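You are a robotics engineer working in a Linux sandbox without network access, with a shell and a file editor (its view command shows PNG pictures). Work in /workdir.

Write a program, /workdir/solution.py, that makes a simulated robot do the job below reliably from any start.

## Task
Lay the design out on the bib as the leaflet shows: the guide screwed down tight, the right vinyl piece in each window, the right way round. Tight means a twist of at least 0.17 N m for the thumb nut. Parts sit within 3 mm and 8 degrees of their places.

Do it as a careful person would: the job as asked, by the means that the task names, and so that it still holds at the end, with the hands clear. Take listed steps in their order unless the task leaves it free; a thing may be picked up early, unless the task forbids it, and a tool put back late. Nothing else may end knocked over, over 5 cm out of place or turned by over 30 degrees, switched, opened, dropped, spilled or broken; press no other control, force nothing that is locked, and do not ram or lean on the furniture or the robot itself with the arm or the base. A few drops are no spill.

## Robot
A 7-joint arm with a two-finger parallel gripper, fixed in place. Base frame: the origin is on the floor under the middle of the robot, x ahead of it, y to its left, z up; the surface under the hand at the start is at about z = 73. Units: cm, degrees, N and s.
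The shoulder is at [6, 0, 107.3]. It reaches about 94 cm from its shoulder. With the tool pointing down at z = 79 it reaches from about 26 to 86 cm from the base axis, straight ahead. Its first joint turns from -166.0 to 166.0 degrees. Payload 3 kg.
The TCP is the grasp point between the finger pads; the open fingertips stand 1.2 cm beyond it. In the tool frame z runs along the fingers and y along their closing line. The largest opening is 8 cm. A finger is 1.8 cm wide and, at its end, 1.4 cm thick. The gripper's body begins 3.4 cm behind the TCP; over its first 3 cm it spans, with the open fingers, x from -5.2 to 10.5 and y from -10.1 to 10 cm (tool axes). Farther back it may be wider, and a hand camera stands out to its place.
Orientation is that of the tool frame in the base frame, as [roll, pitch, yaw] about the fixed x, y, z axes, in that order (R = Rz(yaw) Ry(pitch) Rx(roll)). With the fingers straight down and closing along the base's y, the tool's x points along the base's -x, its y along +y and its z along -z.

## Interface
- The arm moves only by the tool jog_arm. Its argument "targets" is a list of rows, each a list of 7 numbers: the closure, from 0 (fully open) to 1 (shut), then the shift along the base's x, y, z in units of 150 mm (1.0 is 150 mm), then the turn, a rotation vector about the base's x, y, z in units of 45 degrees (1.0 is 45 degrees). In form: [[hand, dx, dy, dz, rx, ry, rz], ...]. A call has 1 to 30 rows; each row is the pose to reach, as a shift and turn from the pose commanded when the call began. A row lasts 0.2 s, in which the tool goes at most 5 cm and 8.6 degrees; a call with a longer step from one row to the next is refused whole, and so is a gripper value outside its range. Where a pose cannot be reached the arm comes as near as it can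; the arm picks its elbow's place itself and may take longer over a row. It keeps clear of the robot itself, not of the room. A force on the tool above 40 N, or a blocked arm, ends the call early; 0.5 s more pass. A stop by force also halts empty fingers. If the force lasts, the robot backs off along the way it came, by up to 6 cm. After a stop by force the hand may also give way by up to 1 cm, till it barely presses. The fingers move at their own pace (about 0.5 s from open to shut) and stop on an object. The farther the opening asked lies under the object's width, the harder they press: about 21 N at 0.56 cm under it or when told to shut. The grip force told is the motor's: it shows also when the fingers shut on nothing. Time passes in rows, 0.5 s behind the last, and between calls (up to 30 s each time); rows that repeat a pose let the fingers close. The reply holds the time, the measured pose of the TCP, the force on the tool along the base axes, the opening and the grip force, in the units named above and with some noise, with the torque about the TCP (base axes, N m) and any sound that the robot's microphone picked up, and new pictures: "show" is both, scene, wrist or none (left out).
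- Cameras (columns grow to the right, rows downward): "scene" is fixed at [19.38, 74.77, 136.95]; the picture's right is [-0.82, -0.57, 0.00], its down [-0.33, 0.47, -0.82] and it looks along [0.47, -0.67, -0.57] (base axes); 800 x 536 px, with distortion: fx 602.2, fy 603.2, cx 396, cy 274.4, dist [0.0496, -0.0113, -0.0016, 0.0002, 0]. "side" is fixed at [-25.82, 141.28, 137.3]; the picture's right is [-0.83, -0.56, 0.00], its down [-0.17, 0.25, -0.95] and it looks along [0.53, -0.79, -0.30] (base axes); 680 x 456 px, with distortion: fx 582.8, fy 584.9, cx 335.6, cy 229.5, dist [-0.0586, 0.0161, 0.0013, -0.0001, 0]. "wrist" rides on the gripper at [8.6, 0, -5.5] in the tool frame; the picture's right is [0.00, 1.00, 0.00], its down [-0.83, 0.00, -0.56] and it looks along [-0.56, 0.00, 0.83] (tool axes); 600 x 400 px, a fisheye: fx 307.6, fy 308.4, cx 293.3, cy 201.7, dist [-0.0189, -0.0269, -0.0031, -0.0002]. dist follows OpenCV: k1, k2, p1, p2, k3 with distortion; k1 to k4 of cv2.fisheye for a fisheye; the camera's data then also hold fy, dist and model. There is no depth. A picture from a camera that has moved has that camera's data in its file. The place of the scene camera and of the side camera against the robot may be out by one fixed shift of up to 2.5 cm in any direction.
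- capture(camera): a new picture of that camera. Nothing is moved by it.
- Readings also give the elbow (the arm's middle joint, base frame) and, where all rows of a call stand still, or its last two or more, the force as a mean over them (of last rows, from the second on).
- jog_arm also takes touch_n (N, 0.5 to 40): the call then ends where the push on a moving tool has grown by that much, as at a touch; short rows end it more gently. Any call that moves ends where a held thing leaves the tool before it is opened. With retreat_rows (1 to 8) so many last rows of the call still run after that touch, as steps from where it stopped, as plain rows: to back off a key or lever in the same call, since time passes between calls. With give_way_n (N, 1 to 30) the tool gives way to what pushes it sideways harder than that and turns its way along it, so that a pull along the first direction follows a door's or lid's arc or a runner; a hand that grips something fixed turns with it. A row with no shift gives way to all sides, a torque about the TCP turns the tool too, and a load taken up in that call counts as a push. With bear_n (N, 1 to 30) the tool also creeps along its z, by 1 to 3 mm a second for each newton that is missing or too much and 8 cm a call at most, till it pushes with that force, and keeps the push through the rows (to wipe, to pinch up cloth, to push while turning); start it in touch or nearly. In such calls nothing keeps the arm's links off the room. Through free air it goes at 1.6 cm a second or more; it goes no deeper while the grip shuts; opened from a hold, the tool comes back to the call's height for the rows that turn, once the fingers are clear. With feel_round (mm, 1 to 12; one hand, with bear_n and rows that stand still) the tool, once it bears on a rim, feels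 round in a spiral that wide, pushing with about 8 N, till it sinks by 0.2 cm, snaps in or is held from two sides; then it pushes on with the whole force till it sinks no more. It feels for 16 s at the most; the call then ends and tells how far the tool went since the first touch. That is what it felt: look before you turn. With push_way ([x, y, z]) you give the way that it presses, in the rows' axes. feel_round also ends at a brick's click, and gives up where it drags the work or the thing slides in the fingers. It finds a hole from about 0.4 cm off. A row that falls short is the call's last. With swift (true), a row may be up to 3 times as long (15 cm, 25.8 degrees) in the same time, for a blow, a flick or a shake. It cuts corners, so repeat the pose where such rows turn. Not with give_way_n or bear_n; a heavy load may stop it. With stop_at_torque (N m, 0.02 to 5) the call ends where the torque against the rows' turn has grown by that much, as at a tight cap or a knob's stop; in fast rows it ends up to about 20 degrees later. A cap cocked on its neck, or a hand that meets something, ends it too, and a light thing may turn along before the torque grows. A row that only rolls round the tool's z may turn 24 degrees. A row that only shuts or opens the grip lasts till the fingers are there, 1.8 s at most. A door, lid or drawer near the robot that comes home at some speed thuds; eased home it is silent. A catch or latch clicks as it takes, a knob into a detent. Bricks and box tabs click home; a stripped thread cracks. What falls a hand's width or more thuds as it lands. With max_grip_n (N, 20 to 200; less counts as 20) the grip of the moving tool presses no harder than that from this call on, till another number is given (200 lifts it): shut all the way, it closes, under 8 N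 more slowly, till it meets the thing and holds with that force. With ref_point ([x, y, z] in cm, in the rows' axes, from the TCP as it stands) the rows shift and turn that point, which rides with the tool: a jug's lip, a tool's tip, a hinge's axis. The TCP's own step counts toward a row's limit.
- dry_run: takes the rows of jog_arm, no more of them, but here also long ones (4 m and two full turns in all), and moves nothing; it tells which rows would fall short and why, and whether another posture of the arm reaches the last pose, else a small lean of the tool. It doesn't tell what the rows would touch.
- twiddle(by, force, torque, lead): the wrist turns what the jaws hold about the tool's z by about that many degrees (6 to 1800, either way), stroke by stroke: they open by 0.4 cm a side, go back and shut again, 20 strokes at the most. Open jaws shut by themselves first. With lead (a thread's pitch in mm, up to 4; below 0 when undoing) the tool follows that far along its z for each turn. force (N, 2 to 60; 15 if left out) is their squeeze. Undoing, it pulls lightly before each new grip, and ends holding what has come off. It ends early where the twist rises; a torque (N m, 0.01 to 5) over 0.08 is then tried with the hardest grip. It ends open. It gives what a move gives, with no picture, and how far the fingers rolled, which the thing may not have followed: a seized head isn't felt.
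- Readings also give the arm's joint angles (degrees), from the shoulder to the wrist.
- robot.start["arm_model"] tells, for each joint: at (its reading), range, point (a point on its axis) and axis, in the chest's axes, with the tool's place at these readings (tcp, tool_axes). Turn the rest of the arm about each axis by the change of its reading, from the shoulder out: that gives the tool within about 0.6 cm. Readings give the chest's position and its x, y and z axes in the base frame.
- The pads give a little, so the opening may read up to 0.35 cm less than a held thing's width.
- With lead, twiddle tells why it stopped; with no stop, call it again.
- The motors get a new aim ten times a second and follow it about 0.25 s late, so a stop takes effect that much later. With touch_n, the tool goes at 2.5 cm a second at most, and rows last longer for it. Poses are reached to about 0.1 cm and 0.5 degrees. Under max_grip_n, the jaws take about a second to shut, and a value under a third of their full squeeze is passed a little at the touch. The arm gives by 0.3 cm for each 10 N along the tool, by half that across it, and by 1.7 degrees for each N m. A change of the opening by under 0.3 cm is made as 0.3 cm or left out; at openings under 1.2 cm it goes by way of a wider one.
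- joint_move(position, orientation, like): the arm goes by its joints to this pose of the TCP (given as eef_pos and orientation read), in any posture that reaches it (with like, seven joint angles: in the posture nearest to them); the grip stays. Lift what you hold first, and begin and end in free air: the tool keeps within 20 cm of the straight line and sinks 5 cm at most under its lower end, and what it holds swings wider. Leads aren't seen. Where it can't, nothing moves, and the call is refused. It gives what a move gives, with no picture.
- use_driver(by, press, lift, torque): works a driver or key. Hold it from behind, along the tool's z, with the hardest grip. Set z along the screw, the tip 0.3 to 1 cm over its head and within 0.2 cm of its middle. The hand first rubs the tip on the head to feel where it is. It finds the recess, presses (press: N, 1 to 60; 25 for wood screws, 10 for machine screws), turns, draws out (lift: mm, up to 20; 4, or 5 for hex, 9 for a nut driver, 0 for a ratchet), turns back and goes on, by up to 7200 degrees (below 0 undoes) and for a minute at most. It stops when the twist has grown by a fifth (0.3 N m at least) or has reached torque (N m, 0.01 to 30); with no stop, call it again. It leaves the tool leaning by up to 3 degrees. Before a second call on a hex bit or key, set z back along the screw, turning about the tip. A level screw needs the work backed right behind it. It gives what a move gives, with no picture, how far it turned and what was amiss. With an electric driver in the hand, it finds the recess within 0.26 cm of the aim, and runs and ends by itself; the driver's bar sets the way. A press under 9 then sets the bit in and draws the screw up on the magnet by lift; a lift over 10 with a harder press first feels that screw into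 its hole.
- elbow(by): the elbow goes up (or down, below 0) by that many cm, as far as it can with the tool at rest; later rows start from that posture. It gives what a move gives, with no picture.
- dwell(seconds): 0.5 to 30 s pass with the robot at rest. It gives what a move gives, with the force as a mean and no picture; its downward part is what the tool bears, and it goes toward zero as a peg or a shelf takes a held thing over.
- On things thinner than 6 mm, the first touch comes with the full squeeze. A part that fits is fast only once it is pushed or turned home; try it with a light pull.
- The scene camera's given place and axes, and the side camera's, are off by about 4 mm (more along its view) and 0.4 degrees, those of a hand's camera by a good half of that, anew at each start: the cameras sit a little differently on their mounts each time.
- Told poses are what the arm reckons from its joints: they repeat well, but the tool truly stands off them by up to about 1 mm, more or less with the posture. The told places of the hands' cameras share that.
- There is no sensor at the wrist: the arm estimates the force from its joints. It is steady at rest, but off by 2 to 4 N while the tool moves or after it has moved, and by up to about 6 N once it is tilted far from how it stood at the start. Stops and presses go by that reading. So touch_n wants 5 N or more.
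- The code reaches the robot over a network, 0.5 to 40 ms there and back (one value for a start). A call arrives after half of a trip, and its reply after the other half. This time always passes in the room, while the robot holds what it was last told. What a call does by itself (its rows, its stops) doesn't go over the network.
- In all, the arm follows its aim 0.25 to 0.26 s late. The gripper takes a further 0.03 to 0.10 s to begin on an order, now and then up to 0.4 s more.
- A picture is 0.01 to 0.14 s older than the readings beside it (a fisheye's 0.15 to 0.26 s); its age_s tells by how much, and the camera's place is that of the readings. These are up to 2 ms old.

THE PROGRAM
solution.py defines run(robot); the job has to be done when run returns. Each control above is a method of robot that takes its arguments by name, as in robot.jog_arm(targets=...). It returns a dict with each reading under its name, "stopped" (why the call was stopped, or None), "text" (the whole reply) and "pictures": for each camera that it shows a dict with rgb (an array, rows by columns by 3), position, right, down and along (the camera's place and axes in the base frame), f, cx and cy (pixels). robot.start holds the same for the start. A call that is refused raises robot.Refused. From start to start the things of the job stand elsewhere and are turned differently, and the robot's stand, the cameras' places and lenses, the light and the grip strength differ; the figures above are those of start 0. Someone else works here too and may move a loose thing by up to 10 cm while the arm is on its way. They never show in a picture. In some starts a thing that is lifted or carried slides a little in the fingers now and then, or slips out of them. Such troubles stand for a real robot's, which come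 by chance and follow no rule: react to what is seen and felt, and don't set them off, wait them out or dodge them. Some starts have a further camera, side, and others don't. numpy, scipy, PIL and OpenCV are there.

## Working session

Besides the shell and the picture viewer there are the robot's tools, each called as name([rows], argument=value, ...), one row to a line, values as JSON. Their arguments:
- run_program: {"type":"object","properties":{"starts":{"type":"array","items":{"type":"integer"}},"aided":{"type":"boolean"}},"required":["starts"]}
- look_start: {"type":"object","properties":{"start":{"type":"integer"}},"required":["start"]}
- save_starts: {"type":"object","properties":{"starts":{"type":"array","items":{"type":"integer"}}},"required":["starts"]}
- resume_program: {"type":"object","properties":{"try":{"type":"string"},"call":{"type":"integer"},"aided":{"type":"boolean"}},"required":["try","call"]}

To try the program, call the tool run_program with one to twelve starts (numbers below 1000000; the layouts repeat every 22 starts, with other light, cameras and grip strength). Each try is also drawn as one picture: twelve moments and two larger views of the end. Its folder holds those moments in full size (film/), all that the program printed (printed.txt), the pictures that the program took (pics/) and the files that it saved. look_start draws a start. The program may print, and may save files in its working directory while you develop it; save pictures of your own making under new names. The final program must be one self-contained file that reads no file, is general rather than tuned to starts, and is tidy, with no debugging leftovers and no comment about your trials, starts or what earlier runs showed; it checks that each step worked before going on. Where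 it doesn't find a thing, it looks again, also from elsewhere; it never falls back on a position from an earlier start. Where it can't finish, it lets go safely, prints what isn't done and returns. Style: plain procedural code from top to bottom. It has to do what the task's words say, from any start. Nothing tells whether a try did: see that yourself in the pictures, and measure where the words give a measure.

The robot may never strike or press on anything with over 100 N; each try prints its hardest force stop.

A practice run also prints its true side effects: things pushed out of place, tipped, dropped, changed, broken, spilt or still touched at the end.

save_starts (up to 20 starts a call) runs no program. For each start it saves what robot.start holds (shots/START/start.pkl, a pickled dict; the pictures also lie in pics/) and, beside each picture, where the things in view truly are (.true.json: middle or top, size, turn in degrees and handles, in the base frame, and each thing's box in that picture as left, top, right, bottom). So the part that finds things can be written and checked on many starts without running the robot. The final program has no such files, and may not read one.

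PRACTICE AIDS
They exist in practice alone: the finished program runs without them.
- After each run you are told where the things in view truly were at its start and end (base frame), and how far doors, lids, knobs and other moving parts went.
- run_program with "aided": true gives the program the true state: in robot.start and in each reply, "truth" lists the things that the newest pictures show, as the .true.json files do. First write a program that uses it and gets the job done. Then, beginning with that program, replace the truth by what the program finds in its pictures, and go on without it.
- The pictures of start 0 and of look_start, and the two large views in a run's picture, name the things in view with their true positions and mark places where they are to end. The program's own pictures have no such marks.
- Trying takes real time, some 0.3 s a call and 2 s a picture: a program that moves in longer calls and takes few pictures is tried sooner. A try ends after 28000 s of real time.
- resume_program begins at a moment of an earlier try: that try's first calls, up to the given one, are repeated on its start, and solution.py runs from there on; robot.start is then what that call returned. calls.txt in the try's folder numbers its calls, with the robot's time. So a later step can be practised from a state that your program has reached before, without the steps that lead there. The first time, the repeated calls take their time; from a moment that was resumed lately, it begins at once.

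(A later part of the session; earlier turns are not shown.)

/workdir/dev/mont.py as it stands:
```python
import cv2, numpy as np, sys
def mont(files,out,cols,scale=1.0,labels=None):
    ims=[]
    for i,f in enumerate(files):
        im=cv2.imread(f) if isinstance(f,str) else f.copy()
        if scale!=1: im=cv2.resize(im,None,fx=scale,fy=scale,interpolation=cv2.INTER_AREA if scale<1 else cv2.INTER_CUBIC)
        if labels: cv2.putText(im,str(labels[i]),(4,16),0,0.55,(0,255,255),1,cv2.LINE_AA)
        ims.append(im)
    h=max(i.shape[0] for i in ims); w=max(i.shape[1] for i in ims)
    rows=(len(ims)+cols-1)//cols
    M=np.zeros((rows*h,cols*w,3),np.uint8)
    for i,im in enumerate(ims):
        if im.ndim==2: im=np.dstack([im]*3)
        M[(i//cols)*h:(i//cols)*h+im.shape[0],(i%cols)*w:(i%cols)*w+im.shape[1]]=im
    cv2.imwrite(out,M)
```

View /workdir/dev/m0.png

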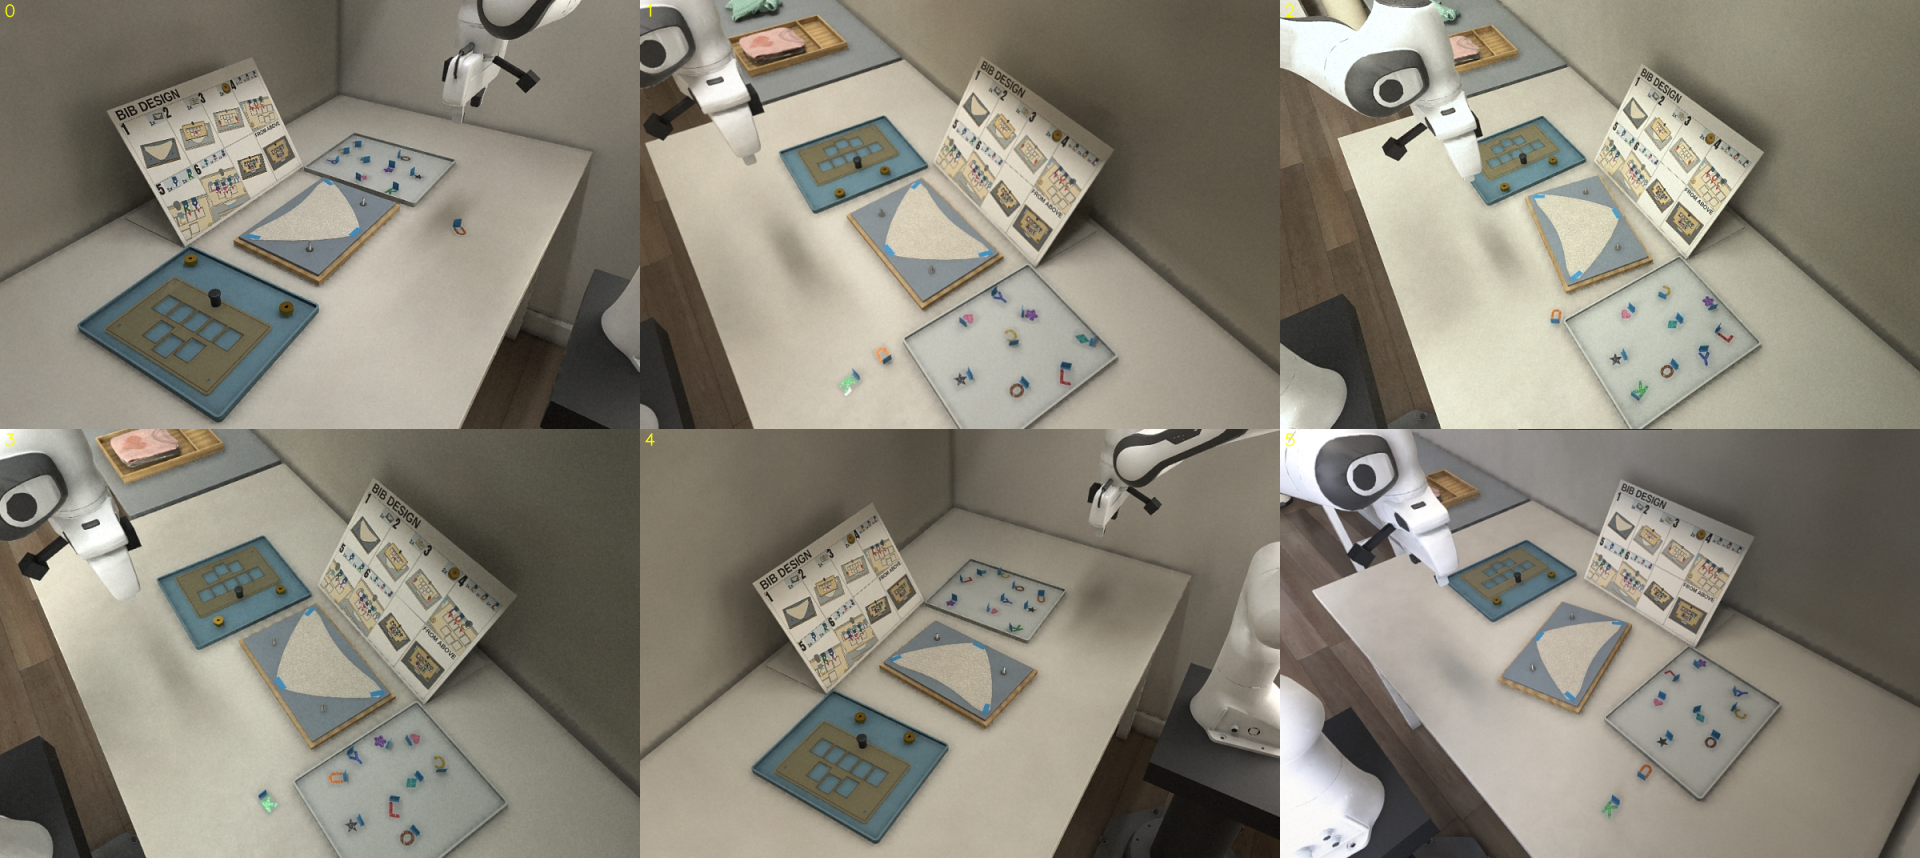

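View /workdir/dev/m1.png

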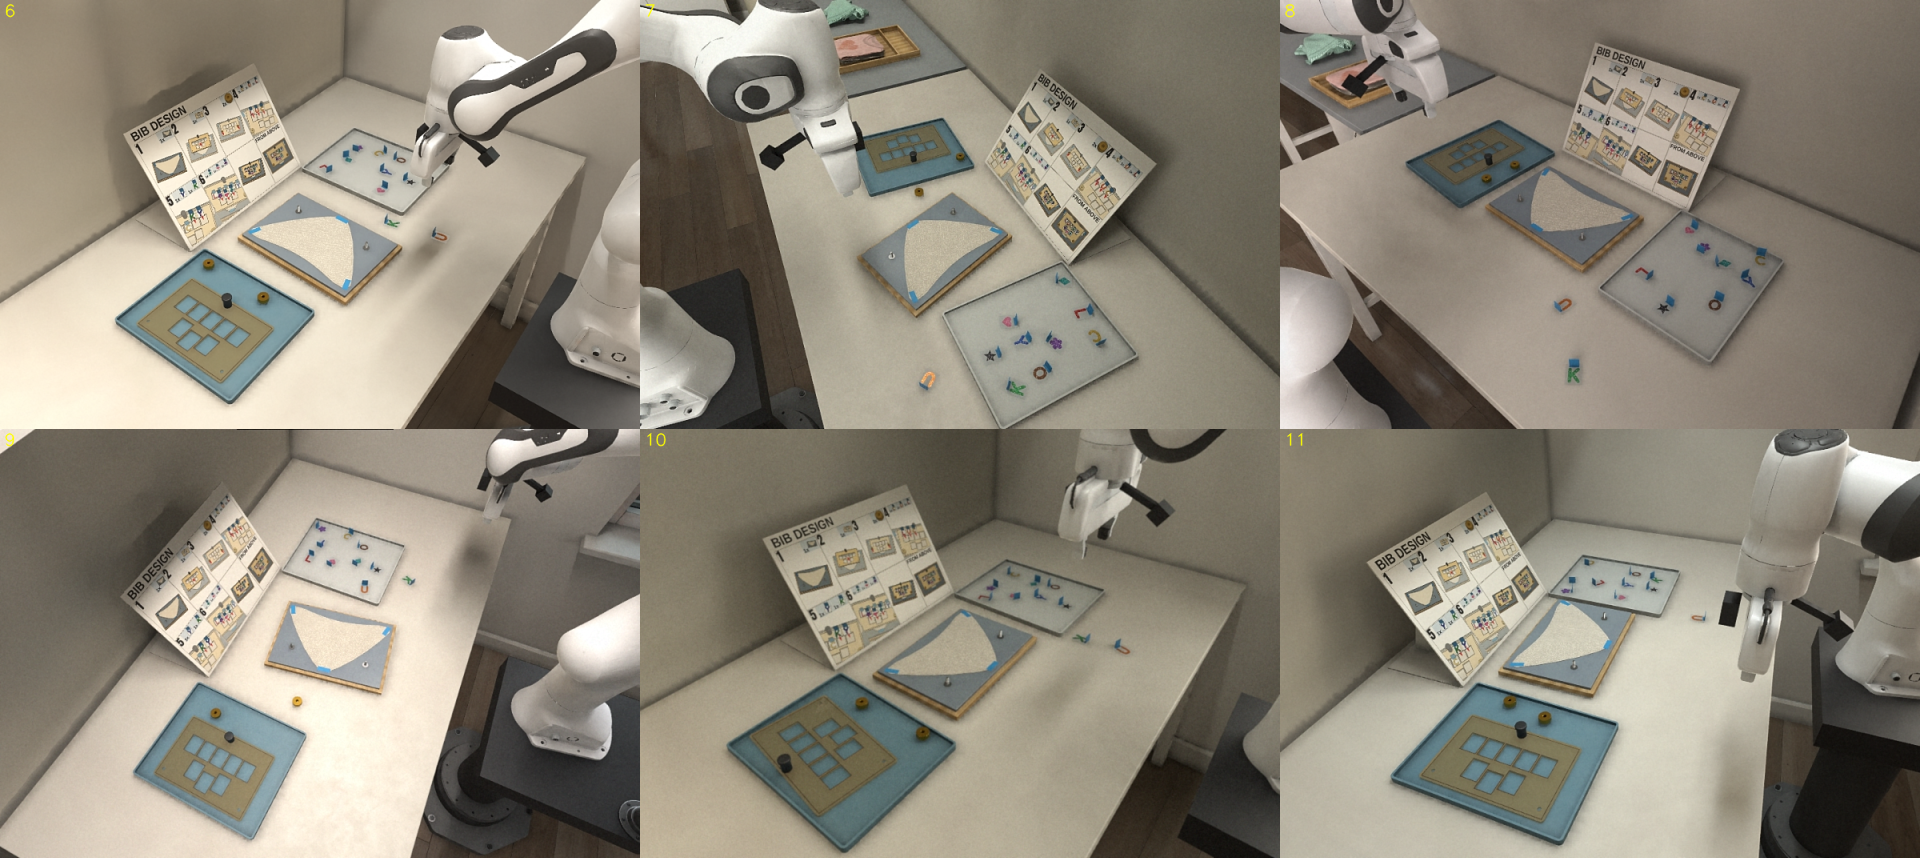

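View /workdir/dev/m2.png

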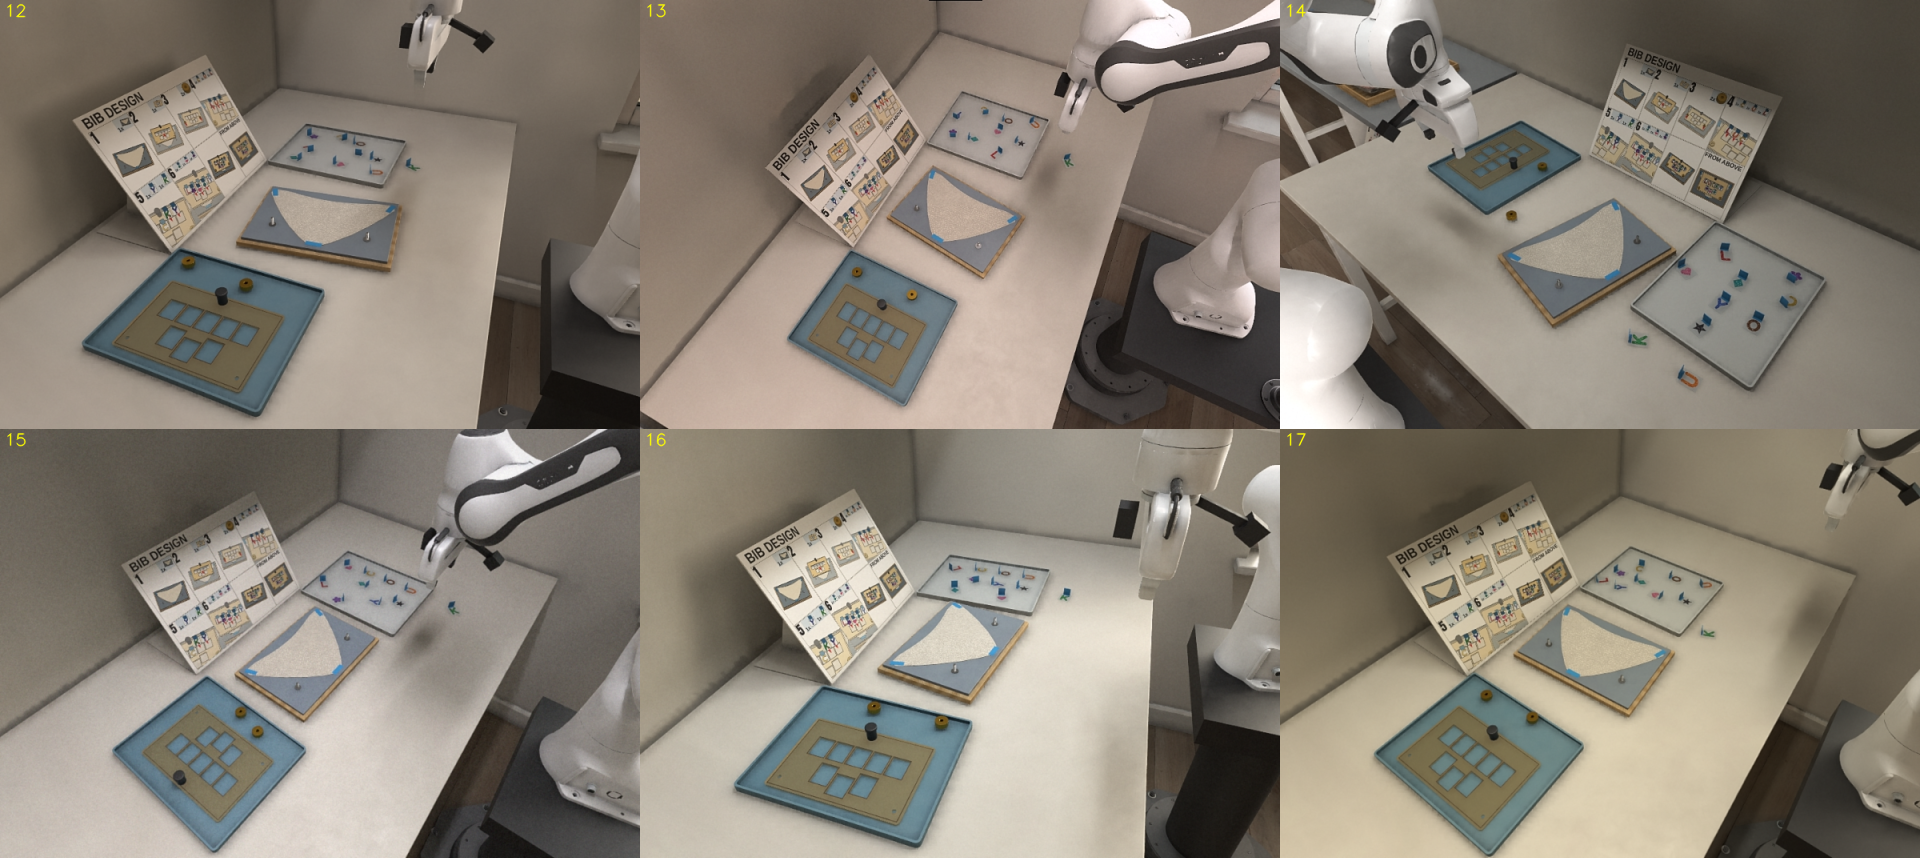

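View /workdir/dev/m3.png

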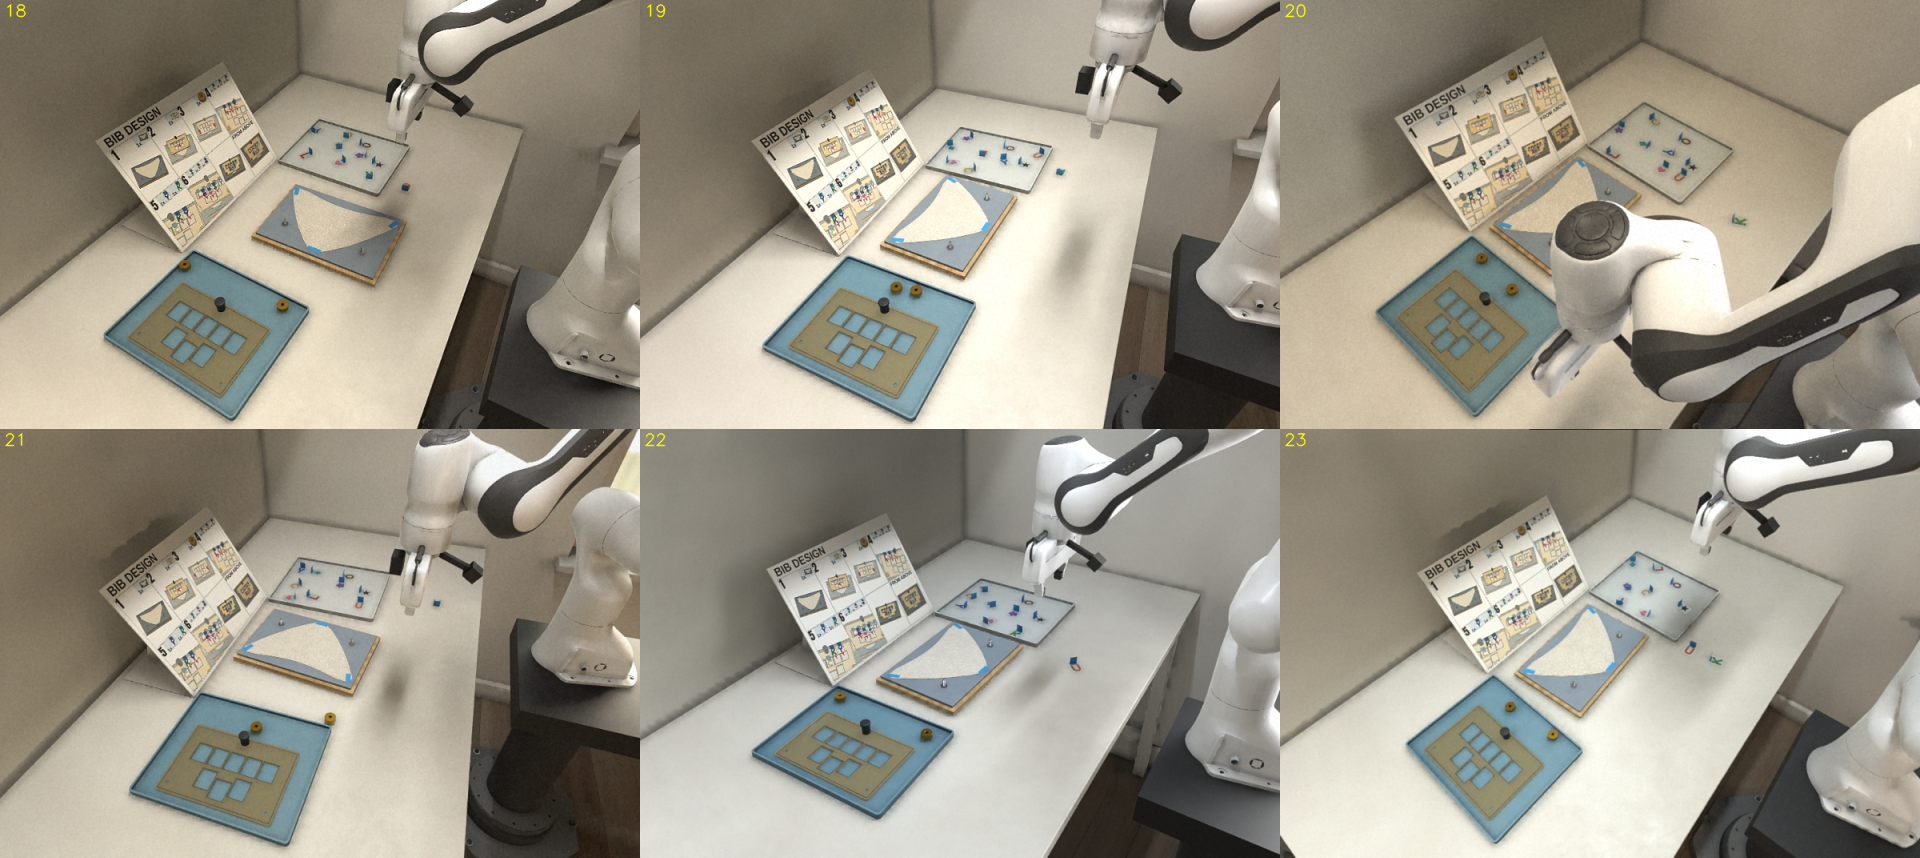

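```bash
cd /workdir; cat > dev/tab.py <<'E'
import json,glob,pickle
for s in list(range(24))+[44]:
    T={}
    for c in ('scene','side','wrist'):
        try: d=json.load(open(f'shots/{s}/pics/000_{c}.true.json'))
        except: continue
        for t in d['things']: T[(t['name'],tuple(t['centre']))]=t
    st=pickle.load(open(f'shots/{s}/start.pkl','rb'))
    print('==',s,st['eef_pos'],st['orientation'],st['chest position'],list(st['pictures']), st['pictures']['scene']['position'])
    o=[]
    for k in sorted(T):
        t=T[k]; o.append(f"{t['name'].replace('vinyl ','').replace(' motif','')[:9]}({t['centre'][0]:.0f},{t['centre'][1]:.0f},{t['foot_top_z'][0]}|{t['yaw']:.0f})")
    print(' '.join(o))
E
python3 dev/tab.py
```

```text
== 0 [45.21, -12.27, 100.2] [-180.0, 0.0, 180.0] [-0.0, -0.0, 107.3] ['scene', 'wrist', 'side'] [ 19.38  74.77 136.95]
placement(69,41,73.5|-179) pressing (68,3,73.0|-91) thumb nut(58,29,73.5|43) thumb nut(82,29,73.5|-94) transfer (70,-28,73.0|-90) diamond(75,-28,73.5|53) flower(67,-27,73.5|-177) heart(71,-20,73.5|-15) letter(42,-12,73.0|-134) letter(62,-18,73.5|168) letter(82,-36,73.5|39) letter(82,-23,73.5|95) letter(83,-30,73.5|63) ring(66,-35,73.5|-85) star(59,-28,73.5|-98)
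== 1 [43.62, 20.01, 106.74] [180.0, 0.0, -179.9] [0.01, 0.01, 107.31] ['scene', 'wrist', 'side'] [ 39.   -50.88 157.47]
placement(70,46,73.5|178) pressing (71,10,73.0|-87) thumb nut(61,33,73.5|138) thumb nut(74,34,73.5|88) diamond(83,-30,73.5|-148) flower(78,-20,73.5|47) heart(67,-14,73.5|103) letter(42,-12,73.0|-77) letter(50,-10,73.0|-177) letter(72,-22,73.5|156) letter(75,-33,73.5|-45) letter(76,-13,73.5|13)
== 2 [47.77, 14.94, 103.13] [180.0, 0.0, 180.0] [0.01, 0.01, 107.3] ['scene', 'wrist', 'side'] [ 38.29 -50.28 156.15]
placement(69,47,73.5|-177) pressing (71,10,73.0|81) thumb nut(60,33,73.5|-157) thumb nut(76,36,73.5|26) diamond(74,-23,73.5|-87) flower(84,-23,73.5|163) heart(66,-16,73.5|-80) letter(54,-8,73.0|146) letter(60,-30,73.5|111) letter(74,-32,73.5|-29) letter(77,-16,73.5|117) letter(81,-30,73.5|15)
== 3 [43.79, 19.12, 107.35] [180.0, 0.0, 179.7] [-0.0, -0.01, 107.3] ['scene', 'wrist', 'side'] [ 42.53 -40.76 161.25]
placement(68,40,73.5|179) pressing (72,4,73.0|-91) thumb nut(60,28,73.5|-1) thumb nut(78,29,73.5|42) diamond(74,-28,73.5|-87) flower(74,-18,73.5|-149) heart(80,-21,73.5|83) letter(48,-16,73.0|7) letter(62,-19,73.5|-119) letter(67,-18,73.5|10) letter(68,-30,73.5|-40) letter(81,-28,73.5|145)
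== 4 [44.73, -18.73, 101.87] [180.0, 0.0, -180.0] [0.0, 0.0, 107.3] ['scene', 'wrist', 'side'] [ 14.06 103.84 171.94]
placement(70,55,73.5|-180) pressing (64,18,73.0|-7) thumb nut(62,42,73.5|-122) thumb nut(75,43,73.5|90) transfer (70,-13,73.0|-90) diamond(79,-22,73.5|-9) flower(80,-4,73.5|176) heart(68,-7,73.5|-77) letter(59,-19,73.5|-153) letter(59,-4,73.5|-40) letter(66,-13,73.5|-94) letter(73,-24,73.5|-95) letter(82,-16,73.5|-36) ring(66,-20,73.5|-85) star(59,-13,73.5|-98)
== 5 [39.37, 11.68, 105.31] [-180.0, 0.0, 180.0] [0.01, 0.02, 107.3] ['scene', 'wrist', 'side'] [ 17.12 -54.2  150.96]
placement(71,40,73.5|179) pressing (62,0,73.0|-160) thumb nut(60,29,73.5|-92) thumb nut(80,28,73.5|-28) diamond(70,-35,73.5|-28) flower(83,-26,73.5|77) heart(66,-26,73.5|-80) letter(41,-35,73.0|-82) letter(52,-35,73.0|100) letter(75,-23,73.5|166) letter(77,-41,73.5|-5) letter(82,-38,73.5|46)
== 6 [42.75, -0.58, 98.08] [-180.0, 0.0, 179.9] [0.0, -0.01, 107.3] ['scene', 'wrist', 'side'] [  5.98  90.43 168.45]
placement(68,44,73.5|-180) pressing (64,11,73.0|-3) thumb nut(64,32,73.5|90) thumb nut(80,32,73.5|108) transfer (70,-23,73.0|-90) diamond(78,-22,73.5|-124) flower(79,-28,73.5|7) heart(64,-15,73.5|175) letter(43,-9,73.0|-83) letter(55,-6,73.0|-79) letter(66,-23,73.5|-94) letter(73,-30,73.5|148) letter(81,-14,73.5|72) star(59,-23,73.5|-98)
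== 7 [42.9, 7.39, 105.42] [-179.9, -0.1, -179.9] [-0.01, -0.02, 107.31] ['scene', 'wrist', 'side'] [ 37.47 -50.79 155.92]
placement(68,47,73.5|176) pressing (60,7,73.0|-162) thumb nut(64,27,73.0|81) thumb nut(81,35,73.5|45) diamond(83,-15,73.5|56) flower(73,-26,73.5|25) heart(66,-18,73.5|-113) letter(46,-22,73.0|126) letter(60,-31,73.5|44) letter(66,-23,73.5|-94) letter(81,-29,73.5|175) letter(82,-23,73.5|-102)
== 8 [47.48, 29.53, 104.52] [-180.0, -0.1, 179.8] [-0.01, -0.01, 107.31] ['scene', 'wrist', 'side'] [  9.38 -47.57 148.33]
guide tra(69,44,73.0|-94) placement(69,47,73.5|176) pressing (67,11,73.0|-91) thumb nut(64,36,73.5|86) thumb nut(72,34,73.5|-66) diamond(77,-26,73.5|42) flower(79,-21,73.5|90) heart(81,-15,73.5|-100) letter(38,-19,73.0|-51) letter(48,-7,73.0|84) letter(64,-15,73.5|173) letter(76,-33,73.5|-25) letter(83,-32,73.5|-66)
== 9 [34.99, -36.69, 99.0] [180.0, 0.0, -180.0] [0.01, -0.0, 107.3] ['scene', 'wrist', 'side'] [ 40.75  57.83 170.04]
placement(73,44,73.5|178) pressing (61,3,73.0|-171) thumb nut(62,22,73.0|-173) thumb nut(79,34,73.5|-170) transfer (70,-28,73.0|-90) diamond(66,-29,73.5|-13) flower(82,-37,73.5|-98) heart(73,-25,73.5|-11) letter(49,-28,73.0|62) letter(60,-19,73.5|-160) letter(73,-38,73.5|163) letter(79,-31,73.5|-5) letter(80,-24,73.5|180) ring(66,-35,73.5|-85) star(59,-28,73.5|-98)
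== 10 [44.13, 6.46, 105.89] [-180.0, 0.0, -180.0] [0.02, 0.0, 107.29] ['scene', 'wrist', 'side'] [ 17.1   77.6  140.08]
placement(72,47,73.5|-8) pressing (68,11,73.0|-88) thumb nut(59,34,73.5|156) thumb nut(74,35,73.5|88) diamond(72,-28,73.5|178) flower(80,-19,73.5|169) heart(73,-19,73.5|59) letter(40,-14,73.0|-106) letter(50,-12,73.0|86) letter(66,-23,73.5|-94) letter(78,-14,73.5|106) letter(79,-30,73.5|-82)
== 11 [32.63, 37.41, 98.41] [-180.0, 0.0, 180.0] [-0.0, 0.02, 107.29] ['scene', 'wrist', 'side'] [ 35.93  93.26 139.75]
placement(69,50,73.5|178) pressing (71,13,73.0|-90) thumb nut(66,39,73.5|-155) thumb nut(75,37,73.5|-175) diamond(83,-15,73.5|21) flower(82,-9,73.5|110) heart(66,-11,73.5|-80) letter(45,-8,73.0|97) letter(60,-24,73.5|-118) letter(66,-18,73.5|-94) letter(75,-16,73.5|-38) letter(82,-27,73.5|-15)
== 12 [46.72, -13.03, 104.68] [179.9, 0.0, 180.0] [-0.01, 0.02, 107.29] ['scene', 'wrist', 'side'] [ 33.43  74.36 135.46]
placement(70,35,73.5|-180) pressing (62,0,73.0|-172) thumb nut(68,24,73.5|117) thumb nut(81,22,73.5|28) transfer (70,-33,73.0|-90) diamond(80,-25,73.5|79) flower(81,-40,73.5|-111) heart(68,-27,73.5|-95) letter(49,-33,73.0|-114) letter(57,-26,73.5|-73) letter(65,-35,73.5|4) letter(73,-42,73.5|52) letter(79,-32,73.5|46) star(59,-33,73.5|-98)
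== 13 [46.19, -14.9, 103.16] [180.0, 0.0, 179.9] [-0.02, -0.01, 107.31] ['scene', 'wrist', 'side'] [ 42.56  54.26 166.65]
placement(71,43,73.5|179) pressing (66,6,73.0|171) thumb nut(66,31,73.5|89) thumb nut(82,31,73.5|-117) transfer (70,-28,73.0|-90) diamond(73,-23,73.5|-83) flower(80,-23,73.5|26) heart(68,-29,73.5|172) letter(43,-27,73.0|-140) letter(58,-37,73.5|-116) letter(65,-20,73.5|156) letter(75,-36,73.5|35) letter(82,-31,73.5|-9) ring(66,-35,73.5|-85) star(59,-28,73.5|-98)
== 14 [45.56, 24.94, 98.54] [-180.0, 0.0, -180.0] [-0.01, -0.0, 107.3] ['scene', 'wrist', 'side'] [  8.39 -47.24 150.64]
guide tra(69,40,73.0|-93) placement(69,43,73.5|177) pressing (59,0,73.0|-12) thumb nut(56,22,73.0|152) thumb nut(74,30,73.5|87) diamond(74,-28,73.5|-87) flower(83,-36,73.5|83) heart(69,-18,73.5|-19) letter(49,-32,73.0|7) letter(50,-21,73.0|33) letter(66,-28,73.5|-94) letter(76,-38,73.5|69) letter(78,-22,73.5|-55)
== 15 [46.11, -9.98, 98.42] [179.9, -0.1, 179.9] [-0.0, -0.02, 107.29] ['scene', 'wrist', 'side'] [ 24.82  64.27 153.81]
placement(68,44,73.5|-2) pressing (68,10,73.0|-91) thumb nut(63,34,73.5|88) thumb nut(70,33,73.5|174) transfer (70,-23,73.0|-90) diamond(73,-24,73.5|86) flower(75,-14,73.5|131) heart(81,-29,73.5|-126) letter(45,-30,73.0|-129) letter(59,-30,73.5|-87) letter(66,-19,73.5|103) letter(74,-30,73.5|-80) letter(82,-17,73.5|-134) ring(66,-30,73.5|-85) star(59,-23,73.5|-98)
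== 16 [33.17, 36.84, 108.44] [179.9, 0.0, -180.0] [0.01, -0.0, 107.3] ['scene', 'wrist', 'side'] [ 38.2   96.48 136.61]
placement(72,53,73.5|-179) pressing (67,14,73.0|-98) thumb nut(61,39,73.5|56) thumb nut(75,40,73.5|179) diamond(77,-11,73.5|-156) flower(74,-18,73.5|38) heart(64,-11,73.5|-164) letter(48,-18,73.0|173) letter(59,-25,73.5|-87) letter(66,-18,73.5|-94) letter(74,-25,73.5|-80) letter(81,-23,73.5|-42)
== 17 [33.33, -27.57, 105.48] [180.0, 0.0, -179.9] [0.01, 0.0, 107.3] ['scene', 'wrist', 'side'] [ 23.95  64.95 151.6 ]
placement(70,45,73.5|-180) pressing (67,8,73.0|-177) thumb nut(67,31,73.5|47) thumb nut(79,32,73.5|69) diamond(74,-23,73.5|-87) flower(81,-23,73.5|-94) heart(67,-20,73.5|88) letter(49,-16,73.0|-66) letter(58,-33,73.5|-43) letter(77,-18,73.5|-59) letter(78,-28,73.5|-165) letter(83,-17,73.5|-45) star(59,-23,73.5|-98)
== 18 [46.99, -12.07, 102.18] [180.0, 0.0, 180.0] [-0.0, 0.01, 107.3] ['scene', 'wrist', 'side'] [ 27.74  64.59 151.34]
placement(69,36,73.5|178) pressing (59,-2,73.0|-179) thumb nut(58,22,73.5|126) thumb nut(83,24,73.5|126) transfer (70,-33,73.0|-90) diamond(74,-36,73.5|30) flower(66,-34,73.5|114) heart(70,-28,73.5|147) letter(49,-28,73.0|9) letter(60,-27,73.5|23) letter(74,-43,73.5|0) letter(80,-27,73.5|152) letter(83,-40,73.5|-19) ring(66,-40,73.5|-85) star(59,-33,73.5|-98)
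== 19 [39.01, 3.19, 106.87] [180.0, 0.0, -180.0] [0.01, -0.0, 107.29] ['scene', 'wrist', 'side'] [ 33.7   77.35 144.3 ]
placement(69,42,73.5|179) pressing (68,4,73.0|-93) thumb nut(65,28,73.5|107) thumb nut(70,29,73.5|2) diamond(83,-28,73.5|-143) flower(81,-36,73.5|141) heart(79,-21,73.5|-78) letter(49,-29,73.0|-2) letter(57,-34,73.5|154) letter(65,-27,73.5|-148) letter(73,-29,73.5|6) letter(73,-19,73.5|128)
== 20 [38.81, 29.01, 98.44] [180.0, -0.1, 180.0] [-0.0, 0.0, 107.28] ['scene', 'wrist', 'side'] [ 22.26  46.96 161.55]
guide tra(69,34,73.0|-89) placement(69,37,73.5|-179) pressing (74,1,73.0|-89) thumb nut(67,24,73.5|-121) thumb nut(78,24,73.5|17) diamond(75,-31,73.5|91) flower(84,-31,73.5|-167) heart(65,-27,73.5|178) letter(40,-26,73.0|-60) letter(60,-28,73.5|175) letter(68,-33,73.5|113) letter(78,-41,73.5|-107) letter(78,-22,73.5|-87)
== 21 [43.05, 22.37, 99.74] [-179.9, 0.1, -179.9] [0.01, 0.0, 107.28] ['scene', 'wrist', 'side'] [ 39.42  92.   147.18]
placement(70,55,73.5|-180) pressing (67,17,73.0|-5) thumb nut(55,37,73.0|-106) thumb nut(69,44,73.5|-178) diamond(77,-19,73.5|-88) flower(68,-15,73.5|-175) heart(80,-3,73.5|115) letter(38,-15,73.0|-1) letter(60,-6,73.5|-179) letter(74,-6,73.5|-98) letter(81,-10,73.5|137) letter(82,-19,73.5|175)
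== 22 [46.11, -0.57, 100.05] [-180.0, -0.1, 180.0] [-0.01, -0.0, 107.29] ['scene', 'wrist', 'side'] [  4.64 101.12 154.69]
placement(69,41,73.5|-179) pressing (68,3,73.0|-91) thumb nut(58,29,73.5|43) thumb nut(82,29,73.5|-94) diamond(75,-28,73.5|53) flower(67,-27,73.5|-177) heart(71,-20,73.5|-15) letter(42,-12,73.0|-134) letter(62,-18,73.5|168) letter(82,-36,73.5|39) letter(82,-23,73.5|95) letter(83,-30,73.5|63) star(59,-28,73.5|-98)
== 23 [51.98, -13.03, 107.41] [180.0, 0.0, -180.0] [0.01, -0.01, 107.31] ['scene', 'wrist', 'side'] [ 26.35  58.56 161.01]
placement(70,46,73.5|178) pressing (71,10,73.0|-87) thumb nut(61,33,73.5|138) thumb nut(74,34,73.5|88) transfer (70,-23,73.0|-90) diamond(83,-30,73.5|-148) flower(78,-20,73.5|47) heart(67,-14,73.5|103) letter(42,-12,73.0|-77) letter(50,-10,73.0|-177) letter(72,-22,73.5|155) letter(75,-33,73.5|-45) letter(76,-13,73.5|13) ring(66,-30,73.5|-85) star(59,-23,73.5|-98)
== 44 [41.97, -14.19, 104.82] [-180.0, 0.0, -180.0] [-0.01, 0.01, 107.3] ['scene', 'wrist', 'side'] [ 11.52 101.97 159.21]
placement(69,41,73.5|-179) pressing (68,3,73.0|-91) thumb nut(58,29,73.5|43) thumb nut(82,29,73.5|-94) transfer (70,-28,73.0|-90) diamond(75,-28,73.5|53) flower(67,-27,73.5|-177) heart(71,-20,73.5|-15) letter(42,-12,73.0|-134) letter(62,-18,73.5|168) letter(82,-36,73.5|39) letter(82,-23,73.5|95) letter(83,-30,73.5|63) ring(66,-35,73.5|-85) star(59,-28,73.5|-98)
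```

look_start(start=3)

```text
clock: 0.0
eef_pos: [43.79, 19.12, 107.35]
orientation: [180.0, 0.0, 179.7]
ft_force: [0.0, 0.0, 0.0]
moment: [0.0, 0.0, 0.0]
grip_width: 7.99
finger_force: 0.1
joint angles: [26.7, -21.6, 0.1, 141.0, 0.1, 60.7, 27.0]
elbow: [2.5, -1.79, 139.71]
chest position: [-0.0, -0.01, 107.3]
chest axes: [[1.0, 0.0004, 0.0], [-0.0004, 1.0, 0.0], [0.0, 0.0, 1.0]]
pictures: runs/003_start3/pics/000_scene.png, runs/003_start3/pics/000_wrist.png, runs/003_start3/pics/000_side.png
```

```bash
cd /workdir; cat > dev/geo.py <<'E'
import numpy as np, cv2, json, pickle
def load(png):
    c=json.load(open(png.replace('.png','.json')))
    for k in ('position','right','down','along','dist'): c[k]=np.array(c[k],float)
    c['rgb']=cv2.imread(png)[...,::-1].copy()
    return c
def project(c,P):
    P=np.asarray(P,float); d=P-c['position']
    x=d@c['right']; y=d@c['down']; z=d@c['along']
    k=c['dist']
    if c['model']=='fisheye':
        r=np.hypot(x,y)+1e-12; t=np.arctan2(r,z); t2=t*t
        s=t*(1+t2*(k[0]+t2*(k[1]+t2*(k[2]+t2*k[3]))))/r
        u,v=x*s,y*s
    else:
        x=x/z;y=y/z;r2=x*x+y*y; s=1+r2*(k[0]+r2*(k[1]+r2*k[4]))
        u=x*s+2*k[2]*x*y+k[3]*(r2+2*x*x); v=y*s+k[2]*(r2+2*y*y)+2*k[3]*x*y
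    return np.stack([c['f']*u+c['cx'],c['fy']*v+c['cy']],-1)
def ray(c,uv):
    uv=np.asarray(uv,float); u=(uv[...,0]-c['cx'])/c['f']; v=(uv[...,1]-c['cy'])/c['fy'];k=c['dist']
    if c['model']=='fisheye':
        r=np.hypot(u,v)+1e-12; t=r.copy()
        for _ in range(20):
            t2=t*t; t=r/(1+t2*(k[0]+t2*(k[1]+t2*(k[2]+t2*k[3]))))
        x,y,z=u/r*np.sin(t),v/r*np.sin(t),np.cos(t)
    else:
        x,y=u.copy(),v.copy()
        for _ in range(10):
            r2=x*x+y*y; s=1+r2*(k[0]+r2*(k[1]+r2*k[4]))
            x,y=(u-2*k[2]*x*y-k[3]*(r2+2*x*x))/s,(v-k[2]*(r2+2*y*y)-2*k[3]*x*y)/s
        z=np.ones_like(x)
    d=x[...,None]*c['right']+y[...,None]*c['down']+z[...,None]*c['along']
    return d/np.linalg.norm(d,axis=-1,keepdims=True)
def onplane(c,uv,z):
    d=ray(c,uv); return c['position']+d*((z-c['position'][2])/d[...,2])[...,None]
def tri(cs,uvs):
    A=np.zeros((3,3));b=np.zeros(3)
    for c,uv in zip(cs,uvs):
        d=ray(c,np.array(uv,float)); M=np.eye(3)-np.outer(d,d); A+=M;b+=M@c['position']
    return np.linalg.solve(A,b)
def ortho(c,centre,w,h,res,yaw=0):
    # image: columns along u=(cos yaw, sin yaw), rows along -v
    a=np.radians(yaw); u=np.array([np.cos(a),np.sin(a),0]); v=np.array([-np.sin(a),np.cos(a),0])
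    xs=(np.arange(int(w/res))+.5)*res-w/2; ys=h/2-(np.arange(int(h/res))+.5)*res
    P=np.asarray(centre,float)+xs[None,:,None]*u+ys[:,None,None]*v
    m=project(c,P).astype(np.float32)
    return cv2.remap(c['rgb'],m[...,0],m[...,1],cv2.INTER_CUBIC)
E
cd dev; python3 -c "
from geo import *
a=load('../shots/0/pics/000_scene.png'); b=load('../shots/0/pics/000_side.png')
print(onplane(a,[[232,307],[380,208],[158,272],[422,119],[740,188]],73))
print(tri([a,b],[[133,138],[192,166]]), tri([a,b],[[316,72],[291,138]]))
print(tri([a,b],[[387,309],[322,261]]), tri([a,b],[[454,252],[362,243]]))
"
cat > /workdir/solution.py <<'E'
import numpy as np
from scipy.spatial.transform import Rotation as Rot
def R_of(yaw,tilt=0):
    return Rot.from_euler('z',yaw,degrees=True)*Rot.from_euler('y',-tilt,degrees=True)*Rot.from_euler('xyz',[180,0,180],degrees=True)
def run(robot):
    st={'p':np.array(robot.start['eef_pos']),'R':Rot.from_euler('xyz',robot.start['orientation'],degrees=True)}
    def go(p,R,hand=0):
        p=np.array(p,float)
        while True:
            d=p-st['p']; rv=(R*st['R'].inv()).as_rotvec(degrees=True)
            n=int(max(1,np.ceil(np.linalg.norm(d)/3.5),np.ceil(np.linalg.norm(rv)/8)))
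            m=min(n,28)
            rows=[[hand,*(d*k/n/15),*(rv*k/n/45)] for k in range(1,m+1)]
            r=robot.jog_arm(targets=rows+[rows[-1]]*2)
            st['p']=st['p']+d*m/n; st['R']=Rot.from_rotvec(rv*m/n,degrees=True)*st['R']
            if m==n: break
        print(p,r['text'])
        return r
    def look(p,R,hand=0):
        go(p,R,hand); r=robot.capture(camera='wrist'); print(r['text']); print(r.keys())
    look([60,8,100],R_of(0,20))
    look([72,8,98],R_of(0,25))
    for y in (18,8,-2):
        look([80,y,96],R_of(0,25))
    for y in (18,8,-2):
        look([80,y,87],R_of(0,25))
    look([65,3,100],R_of(0,0))
    look([66,3,92],R_of(0,-20))
    look([63,3,84],R_of(0,0))
    go([63,3,95],R_of(0,0))
    look([66,41,92],R_of(0,-20))
    look([63,41,84],R_of(0,0))
    look([58,29,80],R_of(0,0))
    go([58,29,95],R_of(0,0))
    look([66,-28,92],R_of(0,-20))
    look([62,-18,82],R_of(0,0))
    look([67,-27,82],R_of(0,0))
    look([78,-27,82],R_of(0,0))
    look([78,-27,82],R_of(0,0),1)
    robot.capture(camera='scene')
E
```

```text
[[ 89.29889411  23.46896182  73.        ]
 [ 89.21211547 -19.6502922   73.        ]
 [108.41862202  23.91165639  73.        ]
 [110.80432034 -70.29500658  73.        ]
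 [ 26.649835   -73.88441171  73.        ]]
[ 97.82662151  28.65808443 103.67416128] [ 76.52341045  11.36097904 111.82732328]
[63.32514029 14.3853408  78.33144138] [63.44362934 -7.24124244 77.49413376]
```

run_program(starts=[0], aided=true)

```text
start 0: the program ran to its end; ended at 41 s after 41 calls; force stops 0; side effects: none; picture: runs/004_start0/film.png
truly, at the start (base frame, cm): pressing jig middle [67.9, 3.4, 75.0], turned -91.0 degrees; vinyl letter middle [61.5, -17.6, 74.5], turned 168.0 degrees; vinyl letter middle [42.0, -12.1, 74.0], turned -134.0 degrees; vinyl heart motif middle [70.6, -19.9, 74.5], turned -15.0 degrees; vinyl letter middle [82.1, -22.9, 74.5], turned 95.0 degrees; vinyl letter middle [81.6, -35.6, 74.5], turned 39.0 degrees; vinyl diamond motif middle [75.2, -28.4, 74.5], turned 53.0 degrees; vinyl letter middle [82.6, -29.6, 74.5], turned 63.0 degrees; vinyl flower motif middle [67.0, -27.1, 74.5], turned -177.0 degrees; placement guide middle [69.3, 40.9, 75.0], turned -179.0 degrees; thumb nut middle [58.1, 28.6, 74.2], turned 43.0 degrees; thumb nut middle [81.7, 28.6, 74.2], turned -94.0 degrees; vinyl star motif middle [59.2, -28.0, 74.5], turned -98.0 degrees; transfer tray middle [70.0, -28.0, 73.6], turned -90.0 degrees; vinyl ring motif middle [66.4, -35.2, 74.5], turned -85.0 degrees
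truly, at the end (base frame, cm): pressing jig middle [67.9, 3.4, 75.0], turned -91.0 degrees; vinyl letter middle [61.5, -17.6, 74.5], turned 168.0 degrees; vinyl letter middle [42.0, -12.1, 74.0], turned -134.0 degrees; vinyl heart motif middle [70.6, -19.9, 74.5], turned -15.0 degrees; vinyl letter middle [82.1, -22.9, 74.5], turned 95.0 degrees; vinyl letter middle [81.6, -35.6, 74.5], turned 39.0 degrees; vinyl diamond motif middle [75.2, -28.4, 74.5], turned 53.0 degrees; vinyl letter middle [82.6, -29.6, 74.5], turned 63.0 degrees; vinyl flower motif middle [67.0, -27.1, 74.5], turned -177.0 degrees; placement guide middle [69.3, 40.9, 75.0], turned -179.0 degrees; thumb nut middle [58.1, 28.6, 74.2], turned 43.0 degrees; thumb nut middle [81.7, 28.6, 74.2], turned -94.0 degrees; transfer tray middle [70.0, -28.0, 73.6], turned -90.0 degrees; vinyl ring motif middle [66.4, -35.2, 74.5], turned -85.0 degrees; vinyl star motif middle [59.2, -28.0, 74.5], turned -98.0 degrees; bib design leaflet middle [96.5, 4.5, 86.3], turned -90.0 degrees
ent: [0.35, 0.05, -0.04]
grip_width: 8.0
finger_force: 0.1
joint angles: [-18.6, 40.6, -5.8, 79.1, -4.0, 78.8, -22.2]
elbow: [31.09, -9.3, 125.91]
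joints allow a turn about the tool's z of: [150.0, -200.0]
chest position: [-0.0, -0.0, 107.3]
chest axes: [[1.0, -0.0001, 0.0], [0.0001, 1.0, 0.0], [0.0, 0.0, 1.0]]
taken
dict_keys(['stopped', 'text', 'taken', 'truth', 'pictures'])
[ 62. -18.  82.] clock: 36.2
eef_pos: [62.0, -18.01, 82.02]
orientation: [-179.8, -0.2, -179.9]
ft_force: [-2.0, -1.5, 1.3]
mean force: [-1.88, -0.64, 1.33]
moment: [0.23, -0.07, 0.0]
grip_width: 8.0
finger_force: 0.2
joint angles: [-16.2, 29.3, -1.6, 118.6, 1.0, 32.3, -18.6]
elbow: [27.72, -6.5, 130.8]
joints allow a turn about the tool's z of: [170.0, -230.0]
chest position: [-0.0, -0.0, 107.3]
chest axes: [[1.0, 0.0, 0.0], [0.0, 1.0, 0.0], [0.0, 0.0, 1.0]]
taken
dict_keys(['stopped', 'text', 'taken', 'truth', 'pictures'])
[ 67. -27.  82.] clock: 37.7
eef_pos: [67.01, -27.02, 81.99]
orientation: [-179.8, -0.2, -179.9]
ft_force: [-1.9, 0.3, 0.7]
mean force: [-1.85, 0.66, 0.38]
moment: [0.1, -0.03, -0.02]
grip_width: 8.0
finger_force: 0.1
joint angles: [-21.9, 39.8, -2.2, 99.2, 1.8, 41.1, -25.0]
elbow: [30.5, -10.2, 126.3]
joints allow a turn about the tool's z of: [170.0, -210.0]
chest position: [-0.0, -0.0, 107.3]
chest axes: [[1.0, 0.0, 0.0], [0.0, 1.0, 0.0], [0.0, 0.0, 1.0]]
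taken
dict_keys(['stopped', 'text', 'taken', 'truth', 'pictures'])
[ 78. -27.  82.] clock: 39.5
eef_pos: [77.98, -27.04, 81.98]
orientation: [-179.8, -0.2, -179.9]
ft_force: [-0.9, 1.2, 1.5]
mean force: [-1.08, 1.01, 1.3]
moment: [0.1, 0.08, 0.01]
grip_width: 8.0
finger_force: 0.0
joint angles: [-19.5, 59.1, -1.7, 63.5, 1.5, 57.5, -21.3]
elbow: [35.48, -10.7, 116.41]
joints allow a turn about the tool's z of: [150.0, -200.0]
chest position: [-0.0, -0.0, 107.3]
chest axes: [[1.0, 0.0, 0.0], [0.0, 1.0, 0.0], [0.0, 0.0, 1.0]]
taken
dict_keys(['stopped', 'text', 'taken', 'truth', 'pictures'])
[ 78. -27.  82.] clock: 41.0
eef_pos: [77.96, -26.98, 82.0]
orientation: [-179.9, 0.0, -179.9]
ft_force: [-1.0, -0.2, 1.8]
mean force: [-1.21, 0.07, 1.77]
moment: [0.15, 0.08, 0.03]
grip_width: 0.0
finger_force: 15.7
joint angles: [-19.5, 58.9, -1.6, 64.0, 1.6, 57.2, -21.3]
elbow: [35.4, -10.7, 116.61]
joints allow a turn about the tool's z of: [150.0, -200.0]
chest position: [-0.0, -0.0, 107.3]
chest axes: [[1.0, 0.0, 0.0], [0.0, 1.0, 0.0], [0.0, 0.0, 1.0]]
taken
dict_keys(['stopped', 'text', 'taken', 'truth', 'pictures'])
```

```bash
cd /workdir; ls runs/004_start0 runs/004_start0/pics; cat runs/004_start0/calls.txt | head -20; cd dev; python3 -c "
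from mont import *
import glob
f=sorted(glob.glob('../runs/004_start0/pics/*wrist.png'))
print(f)
mont(f[1:10],'a.png',3,1,[x[-13:-10] for x in f[1:10]])
mont(f[10:],'b.png',3,1,[x[-13:-10] for x in f[10:]])
"
```

```text
runs/004_start0:
calls.txt
film
film.png
pics
printed.txt
solution.py

runs/004_start0/pics:
000_scene.json
000_scene.png
000_side.json
000_side.png
000_wrist.json
000_wrist.png
002_wrist.json
002_wrist.png
004_wrist.json
004_wrist.png
007_wrist.json
007_wrist.png
009_wrist.json
009_wrist.png
011_wrist.json
011_wrist.png
014_wrist.json
014_wrist.png
016_wrist.json
016_wrist.png
018_wrist.json
018_wrist.png
021_wrist.json
021_wrist.png
023_wrist.json
023_wrist.png
025_wrist.json
025_wrist.png
029_wrist.json
029_wrist.png
031_wrist.json
031_wrist.png
033_wrist.json
033_wrist.png
037_wrist.json
037_wrist.png
040_wrist.json
040_wrist.png
042_wrist.json
042_wrist.png
044_wrist.json
044_wrist.png
046_wrist.json
046_wrist.png
047_scene.json
047_scene.png
1 2.6 s jog_arm
2 2.6 s capture
3 4.3 s jog_arm
4 4.3 s capture
5 6.1 s jog_arm
6 6.1 s capture
7 7.6 s jog_arm
8 7.6 s capture
9 9.2 s jog_arm
10 9.2 s capture
11 11.5 s jog_arm
12 11.5 s capture
13 13.0 s jog_arm
14 13.0 s capture
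15 14.6 s jog_arm
16 14.6 s capture
17 16.7 s jog_arm
18 16.7 s capture
19 18.3 s jog_arm
20 18.3 s capture
['../runs/004_start0/pics/000_wrist.png', '../runs/004_start0/pics/002_wrist.png', '../runs/004_start0/pics/004_wrist.png', '../runs/004_start0/pics/007_wrist.png', '../runs/004_start0/pics/009_wrist.png', '../runs/004_start0/pics/011_wrist.png', '../runs/004_start0/pics/014_wrist.png', '../runs/004_start0/pics/016_wrist.png', '../runs/004_start0/pics/018_wrist.png', '../runs/004_start0/pics/021_wrist.png', '../runs/004_start0/pics/023_wrist.png', '../runs/004_start0/pics/025_wrist.png', '../runs/004_start0/pics/029_wrist.png', '../runs/004_start0/pics/031_wrist.png', '../runs/004_start0/pics/033_wrist.png', '../runs/004_start0/pics/037_wrist.png', '../runs/004_start0/pics/040_wrist.png', '../runs/004_start0/pics/042_wrist.png', '../runs/004_start0/pics/044_wrist.png', '../runs/004_start0/pics/046_wrist.png']
```

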